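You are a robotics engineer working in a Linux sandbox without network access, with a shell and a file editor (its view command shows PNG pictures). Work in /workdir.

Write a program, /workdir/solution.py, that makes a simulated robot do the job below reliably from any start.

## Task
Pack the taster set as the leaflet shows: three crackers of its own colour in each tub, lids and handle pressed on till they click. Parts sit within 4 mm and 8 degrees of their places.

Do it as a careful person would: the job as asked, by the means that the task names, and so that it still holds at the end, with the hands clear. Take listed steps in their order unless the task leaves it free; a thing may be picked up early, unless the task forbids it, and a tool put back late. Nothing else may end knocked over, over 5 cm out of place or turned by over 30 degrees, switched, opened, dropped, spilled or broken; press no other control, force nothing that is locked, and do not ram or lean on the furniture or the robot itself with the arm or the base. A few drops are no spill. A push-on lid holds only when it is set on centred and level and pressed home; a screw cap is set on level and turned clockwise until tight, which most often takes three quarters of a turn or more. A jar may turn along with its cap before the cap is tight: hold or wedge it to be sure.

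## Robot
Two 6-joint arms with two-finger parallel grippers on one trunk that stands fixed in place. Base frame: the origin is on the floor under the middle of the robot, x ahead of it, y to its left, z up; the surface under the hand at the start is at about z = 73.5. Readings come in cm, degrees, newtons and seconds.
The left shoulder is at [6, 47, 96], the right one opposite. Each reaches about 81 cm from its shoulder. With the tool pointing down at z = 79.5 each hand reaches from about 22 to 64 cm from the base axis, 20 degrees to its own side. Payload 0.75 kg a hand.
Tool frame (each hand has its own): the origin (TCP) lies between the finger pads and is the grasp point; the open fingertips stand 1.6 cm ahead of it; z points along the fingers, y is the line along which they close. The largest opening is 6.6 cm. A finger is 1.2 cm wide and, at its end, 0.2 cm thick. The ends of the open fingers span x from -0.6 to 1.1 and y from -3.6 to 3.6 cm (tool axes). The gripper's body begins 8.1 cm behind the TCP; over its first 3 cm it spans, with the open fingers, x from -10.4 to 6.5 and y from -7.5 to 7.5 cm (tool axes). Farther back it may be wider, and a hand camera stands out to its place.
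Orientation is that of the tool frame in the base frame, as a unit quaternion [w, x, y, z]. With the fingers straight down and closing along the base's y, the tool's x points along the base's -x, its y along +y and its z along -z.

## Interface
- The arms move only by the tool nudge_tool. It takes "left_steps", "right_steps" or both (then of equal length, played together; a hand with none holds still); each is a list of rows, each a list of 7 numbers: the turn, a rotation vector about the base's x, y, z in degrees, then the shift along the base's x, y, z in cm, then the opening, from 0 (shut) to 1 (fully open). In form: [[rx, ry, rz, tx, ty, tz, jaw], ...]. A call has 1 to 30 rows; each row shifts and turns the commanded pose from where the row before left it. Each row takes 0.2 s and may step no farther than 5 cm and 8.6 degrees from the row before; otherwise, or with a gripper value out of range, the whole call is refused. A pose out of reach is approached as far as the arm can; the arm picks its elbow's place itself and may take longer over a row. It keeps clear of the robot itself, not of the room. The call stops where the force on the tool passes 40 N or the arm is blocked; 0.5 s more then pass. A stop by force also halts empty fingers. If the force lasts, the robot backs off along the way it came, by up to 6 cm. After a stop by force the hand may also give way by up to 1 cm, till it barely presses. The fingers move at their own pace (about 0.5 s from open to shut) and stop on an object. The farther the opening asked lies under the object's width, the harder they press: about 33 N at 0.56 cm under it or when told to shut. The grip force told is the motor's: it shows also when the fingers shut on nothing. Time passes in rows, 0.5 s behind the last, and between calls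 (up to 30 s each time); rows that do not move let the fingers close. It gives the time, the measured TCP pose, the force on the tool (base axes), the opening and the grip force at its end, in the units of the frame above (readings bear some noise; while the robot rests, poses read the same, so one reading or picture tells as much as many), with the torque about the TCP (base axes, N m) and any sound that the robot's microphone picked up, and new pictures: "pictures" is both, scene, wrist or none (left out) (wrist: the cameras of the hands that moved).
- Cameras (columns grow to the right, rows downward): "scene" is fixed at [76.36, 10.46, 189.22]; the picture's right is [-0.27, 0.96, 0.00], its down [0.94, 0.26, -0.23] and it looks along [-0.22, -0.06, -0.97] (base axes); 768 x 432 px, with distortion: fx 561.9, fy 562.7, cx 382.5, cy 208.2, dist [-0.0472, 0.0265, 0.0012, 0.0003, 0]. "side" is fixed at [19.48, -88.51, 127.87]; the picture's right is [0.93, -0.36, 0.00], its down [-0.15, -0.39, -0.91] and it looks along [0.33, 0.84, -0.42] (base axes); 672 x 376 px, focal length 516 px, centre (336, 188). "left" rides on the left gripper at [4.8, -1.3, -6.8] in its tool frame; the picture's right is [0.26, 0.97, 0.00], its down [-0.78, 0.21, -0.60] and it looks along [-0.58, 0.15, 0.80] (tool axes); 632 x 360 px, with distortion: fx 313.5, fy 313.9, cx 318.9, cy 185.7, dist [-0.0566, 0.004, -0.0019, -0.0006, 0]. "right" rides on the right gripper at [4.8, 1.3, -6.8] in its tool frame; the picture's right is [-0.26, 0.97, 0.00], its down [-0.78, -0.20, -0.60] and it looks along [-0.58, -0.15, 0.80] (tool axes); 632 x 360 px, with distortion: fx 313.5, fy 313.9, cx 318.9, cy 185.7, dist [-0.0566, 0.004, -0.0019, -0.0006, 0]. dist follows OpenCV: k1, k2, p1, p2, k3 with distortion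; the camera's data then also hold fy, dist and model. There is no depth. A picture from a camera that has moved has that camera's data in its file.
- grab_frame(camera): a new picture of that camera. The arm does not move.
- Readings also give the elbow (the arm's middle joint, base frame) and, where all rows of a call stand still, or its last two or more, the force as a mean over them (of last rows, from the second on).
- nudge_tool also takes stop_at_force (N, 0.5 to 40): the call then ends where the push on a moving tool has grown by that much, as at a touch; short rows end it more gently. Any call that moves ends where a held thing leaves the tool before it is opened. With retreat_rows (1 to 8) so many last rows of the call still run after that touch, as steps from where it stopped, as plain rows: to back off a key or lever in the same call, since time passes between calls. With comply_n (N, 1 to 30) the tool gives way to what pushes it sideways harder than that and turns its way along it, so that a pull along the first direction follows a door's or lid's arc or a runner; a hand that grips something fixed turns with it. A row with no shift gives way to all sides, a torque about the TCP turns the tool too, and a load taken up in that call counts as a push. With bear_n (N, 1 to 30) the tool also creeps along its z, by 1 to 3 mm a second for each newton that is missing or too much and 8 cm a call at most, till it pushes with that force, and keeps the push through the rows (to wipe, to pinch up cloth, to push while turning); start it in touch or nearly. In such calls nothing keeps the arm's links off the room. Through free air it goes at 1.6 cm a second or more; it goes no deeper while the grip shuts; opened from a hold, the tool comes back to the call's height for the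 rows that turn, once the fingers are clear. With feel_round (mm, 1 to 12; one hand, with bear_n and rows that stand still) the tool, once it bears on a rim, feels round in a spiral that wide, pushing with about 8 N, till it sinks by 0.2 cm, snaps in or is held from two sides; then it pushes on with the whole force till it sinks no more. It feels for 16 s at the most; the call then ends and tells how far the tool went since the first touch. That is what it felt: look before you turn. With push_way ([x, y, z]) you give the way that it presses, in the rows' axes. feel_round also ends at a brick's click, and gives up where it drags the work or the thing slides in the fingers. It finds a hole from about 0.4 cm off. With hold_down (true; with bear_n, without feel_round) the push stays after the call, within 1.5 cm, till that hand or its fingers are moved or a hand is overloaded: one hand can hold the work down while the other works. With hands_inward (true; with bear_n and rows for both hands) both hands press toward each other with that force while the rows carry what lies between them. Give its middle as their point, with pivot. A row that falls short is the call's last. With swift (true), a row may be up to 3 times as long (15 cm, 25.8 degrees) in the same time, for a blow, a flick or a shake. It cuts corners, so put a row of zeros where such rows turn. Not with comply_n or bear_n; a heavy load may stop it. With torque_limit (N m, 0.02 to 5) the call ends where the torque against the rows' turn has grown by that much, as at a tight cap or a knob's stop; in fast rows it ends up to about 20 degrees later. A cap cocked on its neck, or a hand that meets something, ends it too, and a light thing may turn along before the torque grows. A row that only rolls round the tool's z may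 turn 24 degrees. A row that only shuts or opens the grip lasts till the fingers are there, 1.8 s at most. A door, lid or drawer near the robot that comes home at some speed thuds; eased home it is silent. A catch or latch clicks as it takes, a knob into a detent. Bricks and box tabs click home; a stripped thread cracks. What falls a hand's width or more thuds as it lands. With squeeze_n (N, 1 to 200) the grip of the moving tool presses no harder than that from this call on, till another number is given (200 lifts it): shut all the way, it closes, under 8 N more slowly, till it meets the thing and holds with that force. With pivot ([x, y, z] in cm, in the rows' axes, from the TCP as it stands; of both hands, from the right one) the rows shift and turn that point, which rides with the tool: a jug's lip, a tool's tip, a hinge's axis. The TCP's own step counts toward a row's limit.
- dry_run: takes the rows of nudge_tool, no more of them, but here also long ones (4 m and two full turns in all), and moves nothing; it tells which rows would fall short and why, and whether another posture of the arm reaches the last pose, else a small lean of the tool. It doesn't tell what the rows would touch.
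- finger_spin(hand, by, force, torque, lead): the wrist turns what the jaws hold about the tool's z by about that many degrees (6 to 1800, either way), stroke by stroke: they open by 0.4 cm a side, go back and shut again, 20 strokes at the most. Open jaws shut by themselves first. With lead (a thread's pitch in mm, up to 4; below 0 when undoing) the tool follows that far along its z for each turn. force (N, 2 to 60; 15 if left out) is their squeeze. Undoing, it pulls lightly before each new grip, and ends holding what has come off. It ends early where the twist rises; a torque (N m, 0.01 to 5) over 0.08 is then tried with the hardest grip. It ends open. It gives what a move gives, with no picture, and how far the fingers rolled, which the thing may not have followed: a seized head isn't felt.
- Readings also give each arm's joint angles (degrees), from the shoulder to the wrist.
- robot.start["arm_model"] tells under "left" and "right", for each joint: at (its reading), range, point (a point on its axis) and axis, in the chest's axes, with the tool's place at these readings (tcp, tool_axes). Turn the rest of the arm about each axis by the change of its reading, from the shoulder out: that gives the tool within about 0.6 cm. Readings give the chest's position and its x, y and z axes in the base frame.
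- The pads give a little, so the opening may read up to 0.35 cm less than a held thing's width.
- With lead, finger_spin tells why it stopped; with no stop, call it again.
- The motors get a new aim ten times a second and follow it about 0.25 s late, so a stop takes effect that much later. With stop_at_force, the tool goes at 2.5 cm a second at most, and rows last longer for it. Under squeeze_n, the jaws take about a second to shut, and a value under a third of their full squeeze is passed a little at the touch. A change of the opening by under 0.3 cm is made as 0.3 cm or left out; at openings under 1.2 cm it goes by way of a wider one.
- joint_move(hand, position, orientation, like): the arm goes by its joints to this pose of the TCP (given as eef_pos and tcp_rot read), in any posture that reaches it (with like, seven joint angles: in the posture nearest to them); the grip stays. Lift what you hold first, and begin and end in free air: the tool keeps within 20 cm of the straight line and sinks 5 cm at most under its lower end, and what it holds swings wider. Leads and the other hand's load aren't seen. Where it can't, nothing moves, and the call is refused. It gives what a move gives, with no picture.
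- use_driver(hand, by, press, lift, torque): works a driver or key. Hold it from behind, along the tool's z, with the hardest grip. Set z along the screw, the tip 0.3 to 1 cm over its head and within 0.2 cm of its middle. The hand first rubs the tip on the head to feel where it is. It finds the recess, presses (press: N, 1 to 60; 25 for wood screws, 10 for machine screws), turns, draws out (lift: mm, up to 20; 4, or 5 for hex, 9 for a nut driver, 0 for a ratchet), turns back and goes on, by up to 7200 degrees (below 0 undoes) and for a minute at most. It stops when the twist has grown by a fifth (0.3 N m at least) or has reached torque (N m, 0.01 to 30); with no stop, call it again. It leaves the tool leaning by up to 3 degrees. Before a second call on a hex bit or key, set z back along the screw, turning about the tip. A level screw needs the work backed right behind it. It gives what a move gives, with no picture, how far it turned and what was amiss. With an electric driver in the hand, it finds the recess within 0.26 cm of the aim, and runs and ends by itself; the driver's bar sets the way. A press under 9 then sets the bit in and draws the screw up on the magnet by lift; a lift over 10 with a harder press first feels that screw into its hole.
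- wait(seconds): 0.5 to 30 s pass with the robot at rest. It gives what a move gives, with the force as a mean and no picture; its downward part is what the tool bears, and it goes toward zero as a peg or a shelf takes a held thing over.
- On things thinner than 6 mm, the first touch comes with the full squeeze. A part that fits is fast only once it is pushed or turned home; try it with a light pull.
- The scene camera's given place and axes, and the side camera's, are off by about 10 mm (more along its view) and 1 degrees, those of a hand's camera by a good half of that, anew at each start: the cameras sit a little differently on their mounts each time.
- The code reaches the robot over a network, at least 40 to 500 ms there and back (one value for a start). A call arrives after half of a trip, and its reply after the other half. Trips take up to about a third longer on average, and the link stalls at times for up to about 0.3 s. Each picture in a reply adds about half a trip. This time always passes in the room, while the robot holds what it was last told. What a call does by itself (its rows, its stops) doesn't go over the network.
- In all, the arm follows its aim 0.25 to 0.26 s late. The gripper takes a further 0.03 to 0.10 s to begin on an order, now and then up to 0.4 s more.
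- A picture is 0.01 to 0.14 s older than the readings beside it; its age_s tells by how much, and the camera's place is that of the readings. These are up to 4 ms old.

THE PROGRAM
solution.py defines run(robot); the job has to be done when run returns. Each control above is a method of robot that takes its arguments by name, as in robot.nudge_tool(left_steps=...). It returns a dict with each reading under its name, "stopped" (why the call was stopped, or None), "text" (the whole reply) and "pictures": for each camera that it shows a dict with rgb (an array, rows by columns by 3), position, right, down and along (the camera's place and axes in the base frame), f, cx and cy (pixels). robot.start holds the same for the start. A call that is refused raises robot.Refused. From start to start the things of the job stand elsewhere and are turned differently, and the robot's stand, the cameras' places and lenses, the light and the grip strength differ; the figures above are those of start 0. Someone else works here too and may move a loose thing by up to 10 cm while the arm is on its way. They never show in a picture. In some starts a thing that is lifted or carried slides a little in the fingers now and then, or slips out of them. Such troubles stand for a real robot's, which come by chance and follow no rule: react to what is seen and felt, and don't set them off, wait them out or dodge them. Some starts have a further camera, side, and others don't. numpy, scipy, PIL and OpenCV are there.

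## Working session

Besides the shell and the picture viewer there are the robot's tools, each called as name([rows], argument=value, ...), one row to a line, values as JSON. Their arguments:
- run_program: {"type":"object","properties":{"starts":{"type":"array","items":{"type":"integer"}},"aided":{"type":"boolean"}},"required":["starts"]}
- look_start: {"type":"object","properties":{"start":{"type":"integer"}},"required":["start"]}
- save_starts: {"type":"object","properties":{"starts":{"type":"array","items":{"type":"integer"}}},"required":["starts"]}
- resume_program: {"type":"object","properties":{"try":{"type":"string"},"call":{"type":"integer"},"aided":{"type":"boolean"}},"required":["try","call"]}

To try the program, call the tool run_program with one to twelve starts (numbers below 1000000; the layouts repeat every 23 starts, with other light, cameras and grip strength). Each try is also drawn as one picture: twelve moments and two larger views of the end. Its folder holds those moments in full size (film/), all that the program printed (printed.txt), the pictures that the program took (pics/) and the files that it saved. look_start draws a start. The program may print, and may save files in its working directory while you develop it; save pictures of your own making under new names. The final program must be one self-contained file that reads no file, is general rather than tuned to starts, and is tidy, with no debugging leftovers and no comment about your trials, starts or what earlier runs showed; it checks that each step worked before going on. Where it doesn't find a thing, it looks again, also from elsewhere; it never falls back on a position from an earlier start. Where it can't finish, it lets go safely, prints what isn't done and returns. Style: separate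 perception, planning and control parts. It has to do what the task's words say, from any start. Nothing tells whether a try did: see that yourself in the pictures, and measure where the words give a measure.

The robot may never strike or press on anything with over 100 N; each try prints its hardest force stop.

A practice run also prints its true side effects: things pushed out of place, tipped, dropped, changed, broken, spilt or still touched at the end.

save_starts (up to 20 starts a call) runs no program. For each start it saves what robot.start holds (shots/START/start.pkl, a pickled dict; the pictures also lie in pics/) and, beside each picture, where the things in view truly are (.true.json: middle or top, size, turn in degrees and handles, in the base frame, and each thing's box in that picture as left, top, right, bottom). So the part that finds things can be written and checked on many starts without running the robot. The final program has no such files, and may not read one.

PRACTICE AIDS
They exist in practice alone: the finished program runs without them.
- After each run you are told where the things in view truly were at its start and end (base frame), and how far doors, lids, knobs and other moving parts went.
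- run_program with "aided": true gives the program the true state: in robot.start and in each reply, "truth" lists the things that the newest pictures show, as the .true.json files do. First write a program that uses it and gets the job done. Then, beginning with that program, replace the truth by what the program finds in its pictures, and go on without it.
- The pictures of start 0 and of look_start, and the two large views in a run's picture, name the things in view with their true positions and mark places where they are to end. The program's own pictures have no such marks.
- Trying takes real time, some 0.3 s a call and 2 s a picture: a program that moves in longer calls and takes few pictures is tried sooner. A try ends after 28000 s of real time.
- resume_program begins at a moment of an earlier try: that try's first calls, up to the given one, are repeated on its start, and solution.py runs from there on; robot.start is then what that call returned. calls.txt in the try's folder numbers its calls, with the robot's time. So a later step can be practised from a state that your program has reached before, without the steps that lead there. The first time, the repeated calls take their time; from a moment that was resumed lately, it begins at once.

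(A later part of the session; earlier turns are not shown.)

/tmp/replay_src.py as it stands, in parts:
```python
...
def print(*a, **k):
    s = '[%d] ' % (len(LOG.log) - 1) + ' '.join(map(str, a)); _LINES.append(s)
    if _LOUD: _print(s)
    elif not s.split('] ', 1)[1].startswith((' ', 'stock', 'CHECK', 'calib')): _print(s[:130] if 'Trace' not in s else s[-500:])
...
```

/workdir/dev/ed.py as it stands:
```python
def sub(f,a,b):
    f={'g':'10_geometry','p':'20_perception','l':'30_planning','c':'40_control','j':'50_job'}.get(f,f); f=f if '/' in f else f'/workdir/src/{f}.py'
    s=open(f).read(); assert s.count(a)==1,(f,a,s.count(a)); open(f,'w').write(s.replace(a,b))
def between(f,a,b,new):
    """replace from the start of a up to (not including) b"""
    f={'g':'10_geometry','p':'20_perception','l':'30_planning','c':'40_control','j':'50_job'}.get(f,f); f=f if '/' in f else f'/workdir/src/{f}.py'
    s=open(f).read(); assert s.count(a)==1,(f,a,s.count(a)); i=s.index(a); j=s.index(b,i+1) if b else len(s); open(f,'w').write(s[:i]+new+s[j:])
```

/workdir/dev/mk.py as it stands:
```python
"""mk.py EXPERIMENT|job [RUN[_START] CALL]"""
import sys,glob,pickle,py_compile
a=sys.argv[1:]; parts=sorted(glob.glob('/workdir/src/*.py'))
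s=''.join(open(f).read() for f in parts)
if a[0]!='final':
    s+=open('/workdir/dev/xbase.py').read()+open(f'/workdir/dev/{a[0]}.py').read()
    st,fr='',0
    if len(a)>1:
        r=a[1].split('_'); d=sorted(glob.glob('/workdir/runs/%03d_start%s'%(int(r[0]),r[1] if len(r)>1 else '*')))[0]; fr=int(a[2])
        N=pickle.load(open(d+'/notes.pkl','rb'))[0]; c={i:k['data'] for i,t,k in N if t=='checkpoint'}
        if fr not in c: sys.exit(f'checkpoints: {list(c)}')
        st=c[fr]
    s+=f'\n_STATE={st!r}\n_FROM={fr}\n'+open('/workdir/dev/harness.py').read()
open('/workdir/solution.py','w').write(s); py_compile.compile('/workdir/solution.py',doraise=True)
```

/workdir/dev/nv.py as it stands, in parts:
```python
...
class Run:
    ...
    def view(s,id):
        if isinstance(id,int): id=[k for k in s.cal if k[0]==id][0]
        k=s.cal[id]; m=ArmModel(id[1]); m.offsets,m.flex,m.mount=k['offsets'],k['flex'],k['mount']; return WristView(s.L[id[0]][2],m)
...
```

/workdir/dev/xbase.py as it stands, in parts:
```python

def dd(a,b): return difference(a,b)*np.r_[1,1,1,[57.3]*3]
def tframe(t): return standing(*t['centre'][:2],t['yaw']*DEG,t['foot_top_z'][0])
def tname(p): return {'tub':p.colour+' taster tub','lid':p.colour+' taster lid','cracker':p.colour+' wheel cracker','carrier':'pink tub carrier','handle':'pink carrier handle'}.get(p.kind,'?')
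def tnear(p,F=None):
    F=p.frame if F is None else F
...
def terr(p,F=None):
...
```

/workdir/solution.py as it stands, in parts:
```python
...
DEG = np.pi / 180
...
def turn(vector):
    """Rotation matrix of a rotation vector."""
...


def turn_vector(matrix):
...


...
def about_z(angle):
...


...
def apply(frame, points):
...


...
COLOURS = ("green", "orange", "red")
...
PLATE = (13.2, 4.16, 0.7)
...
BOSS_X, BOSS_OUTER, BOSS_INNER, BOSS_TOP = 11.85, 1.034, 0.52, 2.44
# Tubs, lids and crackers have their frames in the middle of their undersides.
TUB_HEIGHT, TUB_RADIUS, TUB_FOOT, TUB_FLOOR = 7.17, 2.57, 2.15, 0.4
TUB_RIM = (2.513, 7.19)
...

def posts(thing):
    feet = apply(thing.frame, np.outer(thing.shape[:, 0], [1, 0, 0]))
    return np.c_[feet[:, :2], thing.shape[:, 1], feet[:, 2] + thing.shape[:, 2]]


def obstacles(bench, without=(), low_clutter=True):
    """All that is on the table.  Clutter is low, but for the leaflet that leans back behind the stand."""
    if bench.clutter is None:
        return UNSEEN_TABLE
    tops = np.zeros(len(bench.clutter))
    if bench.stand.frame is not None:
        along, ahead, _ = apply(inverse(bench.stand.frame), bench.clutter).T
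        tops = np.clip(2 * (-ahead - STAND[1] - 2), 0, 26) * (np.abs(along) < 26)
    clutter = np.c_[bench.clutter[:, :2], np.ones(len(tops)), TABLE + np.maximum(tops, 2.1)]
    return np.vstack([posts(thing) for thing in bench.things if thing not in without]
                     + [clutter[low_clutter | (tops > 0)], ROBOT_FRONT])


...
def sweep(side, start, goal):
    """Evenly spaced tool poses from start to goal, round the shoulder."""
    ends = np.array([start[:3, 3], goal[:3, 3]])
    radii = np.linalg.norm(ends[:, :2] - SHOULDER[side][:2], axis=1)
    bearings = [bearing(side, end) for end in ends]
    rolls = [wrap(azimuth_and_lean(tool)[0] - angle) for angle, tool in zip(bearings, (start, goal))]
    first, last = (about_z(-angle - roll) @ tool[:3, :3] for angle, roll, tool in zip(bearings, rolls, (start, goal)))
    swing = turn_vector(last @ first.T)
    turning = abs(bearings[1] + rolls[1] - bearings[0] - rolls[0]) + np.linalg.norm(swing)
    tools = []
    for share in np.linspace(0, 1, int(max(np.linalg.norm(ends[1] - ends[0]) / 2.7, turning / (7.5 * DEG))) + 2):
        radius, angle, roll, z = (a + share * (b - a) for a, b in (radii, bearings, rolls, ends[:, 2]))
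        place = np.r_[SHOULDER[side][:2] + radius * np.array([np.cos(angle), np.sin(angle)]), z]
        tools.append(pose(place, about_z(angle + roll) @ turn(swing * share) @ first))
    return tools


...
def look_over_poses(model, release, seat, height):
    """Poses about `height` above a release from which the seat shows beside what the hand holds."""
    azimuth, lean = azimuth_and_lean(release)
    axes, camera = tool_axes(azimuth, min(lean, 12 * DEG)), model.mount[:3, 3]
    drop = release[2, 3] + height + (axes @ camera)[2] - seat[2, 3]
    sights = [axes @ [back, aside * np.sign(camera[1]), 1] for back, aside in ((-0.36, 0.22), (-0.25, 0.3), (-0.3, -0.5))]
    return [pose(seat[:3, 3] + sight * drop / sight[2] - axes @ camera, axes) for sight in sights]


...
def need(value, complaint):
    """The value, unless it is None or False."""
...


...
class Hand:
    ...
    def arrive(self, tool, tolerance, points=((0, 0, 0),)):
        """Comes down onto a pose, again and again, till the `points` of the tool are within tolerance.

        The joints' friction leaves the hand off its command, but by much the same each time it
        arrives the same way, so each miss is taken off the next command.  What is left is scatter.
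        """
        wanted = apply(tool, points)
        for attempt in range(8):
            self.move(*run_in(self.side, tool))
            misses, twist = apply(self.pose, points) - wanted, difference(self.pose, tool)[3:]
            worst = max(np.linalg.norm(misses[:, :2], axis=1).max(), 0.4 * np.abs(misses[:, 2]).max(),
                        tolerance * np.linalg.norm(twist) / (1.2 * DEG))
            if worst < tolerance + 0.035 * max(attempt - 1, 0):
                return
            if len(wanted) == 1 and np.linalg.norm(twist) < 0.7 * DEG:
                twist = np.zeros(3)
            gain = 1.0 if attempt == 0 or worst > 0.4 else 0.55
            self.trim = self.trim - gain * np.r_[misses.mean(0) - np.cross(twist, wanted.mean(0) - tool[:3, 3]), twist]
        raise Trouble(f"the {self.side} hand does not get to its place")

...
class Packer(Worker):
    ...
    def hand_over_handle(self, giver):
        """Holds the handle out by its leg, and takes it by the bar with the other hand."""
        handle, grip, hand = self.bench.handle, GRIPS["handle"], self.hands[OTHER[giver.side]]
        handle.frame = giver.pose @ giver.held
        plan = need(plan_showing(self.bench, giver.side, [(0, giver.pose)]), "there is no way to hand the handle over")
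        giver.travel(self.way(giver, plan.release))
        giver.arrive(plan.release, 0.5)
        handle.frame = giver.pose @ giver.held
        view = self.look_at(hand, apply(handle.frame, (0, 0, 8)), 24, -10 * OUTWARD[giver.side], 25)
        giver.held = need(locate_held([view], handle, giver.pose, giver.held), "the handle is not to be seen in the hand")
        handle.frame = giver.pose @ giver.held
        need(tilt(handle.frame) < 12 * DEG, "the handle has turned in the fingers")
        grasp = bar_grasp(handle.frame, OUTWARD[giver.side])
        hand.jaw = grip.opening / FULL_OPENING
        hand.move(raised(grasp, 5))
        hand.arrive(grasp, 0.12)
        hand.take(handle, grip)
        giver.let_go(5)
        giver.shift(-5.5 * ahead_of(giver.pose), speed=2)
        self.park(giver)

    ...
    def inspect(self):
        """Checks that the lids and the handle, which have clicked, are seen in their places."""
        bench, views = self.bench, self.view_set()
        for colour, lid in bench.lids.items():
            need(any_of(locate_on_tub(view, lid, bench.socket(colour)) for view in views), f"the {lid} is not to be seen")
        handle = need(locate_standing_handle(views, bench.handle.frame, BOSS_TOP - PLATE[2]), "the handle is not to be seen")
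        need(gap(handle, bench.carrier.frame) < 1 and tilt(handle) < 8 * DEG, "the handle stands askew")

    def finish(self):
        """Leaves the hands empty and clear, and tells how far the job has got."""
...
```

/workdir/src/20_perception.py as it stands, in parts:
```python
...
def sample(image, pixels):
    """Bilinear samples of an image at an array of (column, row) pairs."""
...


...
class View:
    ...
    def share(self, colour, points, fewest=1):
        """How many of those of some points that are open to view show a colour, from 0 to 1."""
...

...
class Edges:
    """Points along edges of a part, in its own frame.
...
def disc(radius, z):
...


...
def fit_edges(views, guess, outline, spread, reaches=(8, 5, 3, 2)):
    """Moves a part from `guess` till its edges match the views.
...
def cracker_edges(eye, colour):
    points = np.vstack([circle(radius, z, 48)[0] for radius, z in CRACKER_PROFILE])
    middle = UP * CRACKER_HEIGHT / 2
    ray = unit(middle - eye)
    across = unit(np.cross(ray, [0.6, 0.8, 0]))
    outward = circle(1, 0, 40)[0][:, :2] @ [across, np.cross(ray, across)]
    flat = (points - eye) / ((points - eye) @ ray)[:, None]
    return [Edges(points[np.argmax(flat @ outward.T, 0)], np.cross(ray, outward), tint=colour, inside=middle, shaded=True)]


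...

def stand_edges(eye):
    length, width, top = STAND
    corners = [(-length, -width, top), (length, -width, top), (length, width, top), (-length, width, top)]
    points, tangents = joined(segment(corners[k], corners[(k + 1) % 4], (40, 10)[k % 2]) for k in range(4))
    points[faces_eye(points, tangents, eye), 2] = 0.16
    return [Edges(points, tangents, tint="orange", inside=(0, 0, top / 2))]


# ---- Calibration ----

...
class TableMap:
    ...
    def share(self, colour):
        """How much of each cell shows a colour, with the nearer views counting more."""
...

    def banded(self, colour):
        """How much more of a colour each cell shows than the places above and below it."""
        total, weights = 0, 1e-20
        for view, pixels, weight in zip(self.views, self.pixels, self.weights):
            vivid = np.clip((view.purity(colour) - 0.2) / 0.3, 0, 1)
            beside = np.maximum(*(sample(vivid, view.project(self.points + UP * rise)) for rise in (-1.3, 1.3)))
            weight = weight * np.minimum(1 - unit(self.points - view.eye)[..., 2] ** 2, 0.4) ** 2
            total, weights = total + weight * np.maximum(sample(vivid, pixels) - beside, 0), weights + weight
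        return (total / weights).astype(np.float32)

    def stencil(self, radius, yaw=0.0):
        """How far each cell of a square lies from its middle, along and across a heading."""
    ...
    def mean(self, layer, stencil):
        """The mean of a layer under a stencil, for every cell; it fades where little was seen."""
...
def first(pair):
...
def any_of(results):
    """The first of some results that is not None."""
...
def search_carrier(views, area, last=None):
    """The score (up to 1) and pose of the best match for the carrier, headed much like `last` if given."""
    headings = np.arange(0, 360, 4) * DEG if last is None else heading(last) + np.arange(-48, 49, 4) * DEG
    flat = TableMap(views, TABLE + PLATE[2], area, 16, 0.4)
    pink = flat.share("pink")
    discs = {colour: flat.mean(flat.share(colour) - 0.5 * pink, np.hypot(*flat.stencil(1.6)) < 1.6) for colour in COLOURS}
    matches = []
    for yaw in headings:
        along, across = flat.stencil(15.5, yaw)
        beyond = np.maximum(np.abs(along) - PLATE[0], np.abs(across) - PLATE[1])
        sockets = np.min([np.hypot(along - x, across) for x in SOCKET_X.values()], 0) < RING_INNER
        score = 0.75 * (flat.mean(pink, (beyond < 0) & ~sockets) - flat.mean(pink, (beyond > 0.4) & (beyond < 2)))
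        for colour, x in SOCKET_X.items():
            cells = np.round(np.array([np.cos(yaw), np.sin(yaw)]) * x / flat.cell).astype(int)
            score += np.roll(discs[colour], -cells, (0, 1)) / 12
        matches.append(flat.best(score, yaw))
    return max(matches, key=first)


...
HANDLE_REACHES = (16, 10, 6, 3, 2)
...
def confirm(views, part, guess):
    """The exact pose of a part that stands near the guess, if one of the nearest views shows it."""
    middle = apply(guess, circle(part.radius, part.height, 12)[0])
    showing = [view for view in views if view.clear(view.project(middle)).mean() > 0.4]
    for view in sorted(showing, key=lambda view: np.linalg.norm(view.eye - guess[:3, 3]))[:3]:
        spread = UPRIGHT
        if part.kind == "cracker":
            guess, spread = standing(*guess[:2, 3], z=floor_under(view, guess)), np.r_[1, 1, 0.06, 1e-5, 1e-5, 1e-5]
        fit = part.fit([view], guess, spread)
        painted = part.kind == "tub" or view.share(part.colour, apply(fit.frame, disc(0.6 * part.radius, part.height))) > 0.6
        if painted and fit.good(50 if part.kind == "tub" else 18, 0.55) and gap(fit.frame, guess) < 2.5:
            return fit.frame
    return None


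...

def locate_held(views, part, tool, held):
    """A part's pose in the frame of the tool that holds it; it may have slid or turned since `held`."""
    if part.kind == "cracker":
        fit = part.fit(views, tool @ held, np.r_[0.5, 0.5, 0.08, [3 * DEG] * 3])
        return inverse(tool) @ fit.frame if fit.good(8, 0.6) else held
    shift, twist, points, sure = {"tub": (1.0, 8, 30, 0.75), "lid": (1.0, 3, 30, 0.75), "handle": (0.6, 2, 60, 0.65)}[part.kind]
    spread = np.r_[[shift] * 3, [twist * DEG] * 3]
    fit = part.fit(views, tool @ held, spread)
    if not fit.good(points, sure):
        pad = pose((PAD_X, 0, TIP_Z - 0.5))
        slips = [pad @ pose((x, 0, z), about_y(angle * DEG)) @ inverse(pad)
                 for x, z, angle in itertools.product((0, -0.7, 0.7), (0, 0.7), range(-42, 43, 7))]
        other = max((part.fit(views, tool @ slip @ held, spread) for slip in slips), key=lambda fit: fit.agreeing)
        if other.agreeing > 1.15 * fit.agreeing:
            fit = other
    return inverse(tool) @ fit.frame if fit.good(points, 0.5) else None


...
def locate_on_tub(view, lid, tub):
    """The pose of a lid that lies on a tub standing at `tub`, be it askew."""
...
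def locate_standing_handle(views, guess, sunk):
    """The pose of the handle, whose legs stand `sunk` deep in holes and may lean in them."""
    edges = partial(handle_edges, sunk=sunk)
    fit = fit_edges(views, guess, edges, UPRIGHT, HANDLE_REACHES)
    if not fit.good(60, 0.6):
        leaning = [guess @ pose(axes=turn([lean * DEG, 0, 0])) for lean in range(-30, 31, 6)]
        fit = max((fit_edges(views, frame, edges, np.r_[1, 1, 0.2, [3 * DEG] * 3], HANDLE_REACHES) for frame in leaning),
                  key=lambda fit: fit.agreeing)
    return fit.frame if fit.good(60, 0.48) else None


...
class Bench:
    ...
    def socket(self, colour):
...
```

```bash
cd /workdir/dev && python - <<'E'
from ed import *
sub('g','TUB_HEIGHT, TUB_RADIUS, TUB_FOOT, TUB_FLOOR = 7.17, 2.57, 2.15, 0.4','TUB_HEIGHT, TUB_RADIUS = 7.17, 2.57')
between('p','def stand_edges(eye):','# ---- Calibration ----','')
sub('l','def posts(thing):','def posts_of(thing):')
sub('l','[posts(thing) for thing in bench.things','[posts_of(thing) for thing in bench.things')
sub('l','''    first, last = (about_z(-angle - roll) @ tool[:3, :3] for angle, roll, tool in zip(bearings, rolls, (start, goal)))
    swing = turn_vector(last @ first.T)
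''','''    leans = [about_z(-angle - roll) @ tool[:3, :3] for angle, roll, tool in zip(bearings, rolls, (start, goal))]
    swing = turn_vector(leans[1] @ leans[0].T)
''')
sub('l','turn(swing * share) @ first))','turn(swing * share) @ leans[0]))')
sub('p','beside = np.maximum(*(sample(vivid','nearby = np.maximum(*(sample(vivid')
sub('p','sample(vivid, pixels) - beside, 0)','sample(vivid, pixels) - nearby, 0)')
sub('c','for attempt in range(8):','for count in range(8):')
sub('c','max(attempt - 1, 0)','max(count - 1, 0)')
sub('c','if attempt == 0 or','if count == 0 or')
sub('p','''    return [Edges(points[np.argmax(flat @ outward.T, 0)], np.cross(ray, outward), tint=colour, inside=middle, shaded=True)]
''','''    outline = points[np.argmax(flat @ outward.T, 0)]
    return [Edges(outline, np.cross(ray, outward), tint=colour, inside=middle, shaded=True)]
''')
sub('p','''    discs = {colour: flat.mean(flat.share(colour) - 0.5 * pink, np.hypot(*flat.stencil(1.6)) < 1.6) for colour in COLOURS}
''','''    spot = np.hypot(*flat.stencil(1.6)) < 1.6
    discs = {colour: flat.mean(flat.share(colour) - 0.5 * pink, spot) for colour in COLOURS}
''')
sub('p','''        painted = part.kind == "tub" or view.share(part.colour, apply(fit.frame, disc(0.6 * part.radius, part.height))) > 0.6
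''','''        face = apply(fit.frame, disc(0.6 * part.radius, part.height))
        painted = part.kind == "tub" or view.share(part.colour, face) > 0.6
''')
sub('p','''def locate_held(views, part, tool, held):''','''# How far a held part is expected to shift (cm) and turn (degrees), how many of its edge points must
# agree with a fit, and with what share of them no other fit need be tried.
IN_HAND = {"tub": (1.0, 8, 30, 0.75), "lid": (1.0, 3, 30, 0.75), "handle": (0.6, 2, 60, 0.65)}


def locate_held(views, part, tool, held):''')
sub('p','''{"tub": (1.0, 8, 30, 0.75), "lid": (1.0, 3, 30, 0.75), "handle": (0.6, 2, 60, 0.65)}[part.kind]''','''IN_HAND[part.kind]''')
sub('p','''        fit = max((fit_edges(views, frame, edges, np.r_[1, 1, 0.2, [3 * DEG] * 3], HANDLE_REACHES) for frame in leaning),
                  key=lambda fit: fit.agreeing)
''','''        fits = [fit_edges(views, frame, edges, np.r_[1, 1, 0.2, [3 * DEG] * 3], HANDLE_REACHES) for frame in leaning]
        fit = max(fits, key=lambda fit: fit.agreeing)
''')
sub('l','''    sights = [axes @ [back, aside * np.sign(camera[1]), 1] for back, aside in ((-0.36, 0.22), (-0.25, 0.3), (-0.3, -0.5))]
''','''    sights = [axes @ [back, aside * np.sign(camera[1]), 1]
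              for back, aside in ((-0.36, 0.22), (-0.25, 0.3), (-0.3, -0.5))]
''')
sub('j','''        giver.held = need(locate_held([view], handle, giver.pose, giver.held), "the handle is not to be seen in the hand")
''','''        giver.held = need(locate_held([view], handle, giver.pose, giver.held),
                          "the handle is not to be seen in the hand")
''')
sub('j','''            need(any_of(locate_on_tub(view, lid, bench.socket(colour)) for view in views), f"the {lid} is not to be seen")
        handle = need(locate_standing_handle(views, bench.handle.frame, BOSS_TOP - PLATE[2]), "the handle is not to be seen")
''','''            need(any_of(locate_on_tub(view, lid, bench.socket(colour)) for view in views),
                 f"the {lid} is not to be seen")
        handle = need(locate_standing_handle(views, bench.handle.frame, BOSS_TOP - PLATE[2]),
                      "the handle is not to be seen")
''')
E
cd .. && sed -n '/^def handle_edges/,/^def find_mount/p' src/20_perception.py | tail -12; python dev/mk.py final; awk 'length>120' solution.py; cd dev; timeout 550 python rp.py 36_620013 2>&1 | tail -5
```

```text
    middle, tangents = joined(pieces)
    across = unit(np.cross(tangents, eye - middle)) * HANDLE_RADIUS
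    pieces = [Edges(middle + way * across, tangents, tint="pink", inside=middle) for way in (-1, 1)]
    middle, tangents = segment((0.4 - length, 0, HANDLE_HEIGHT), (length - 0.4, 0, HANDLE_HEIGHT), 20)
    across = unit(np.cross(tangents, eye - middle))
    corner = np.sign(across) * [0, half_width - GRIP_CORNER, half_height - GRIP_CORNER] + GRIP_CORNER * across
    return pieces + [Edges(middle + way * corner, tangents, tint="pink", inside=middle) for way in (-1, 1)]


# ---- Calibration ----

def find_mount(reply, side):
[387]   on tub green lid [-0.09  0.05  0.04 -0.08 -0.81  0.  ] True (49 0.78) Terr [-0.04  0.11  0.06] tilt 0
[387]   on tub orange lid [-0.16  0.01  0.    0.03 -0.13  0.  ] True (42 0.58) Terr [-0.07  0.14  0.02] tilt 0
[387]   on tub red lid [-0.14  0.13  0.03 -0.88 -1.1   0.  ] True (40 0.56) Terr [-0.12  0.13  0.05] tilt 0
[387]   handle True [-0.05 -0.03  0.03  0.    0.    0.16] (309 0.74)
[389] The taster set is packed.
```

```bash
cd /workdir && python dev/mk.py final && md5sum solution.py && tail -12 solution.py && python -c "
print([next(s for s in range(700000+1013*i,720000+1013*i) if s%23==k) for i,k in enumerate(range(23))])"
```

```text
b826fe52f72847a4962099d747fd5054  solution.py
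            return True
        except Trouble as trouble:
            print(f"{name}: {trouble}.")
    return False


def run(robot):
    packer = Packer(robot)
    going = attempt("Getting ready", packer.get_ready, ATTEMPTS)
    while going and (part := next_part(packer.bench)) is not None:
        going = packer.step(part)
    packer.finish()
[700005, 701018, 702031, 703044, 704057, 705070, 706083, 707096, 708109, 709122, 710135, 711148, 712161, 713174, 714187, 715200, 716213, 717226, 718239, 719252, 720265, 721278, 722291]
```

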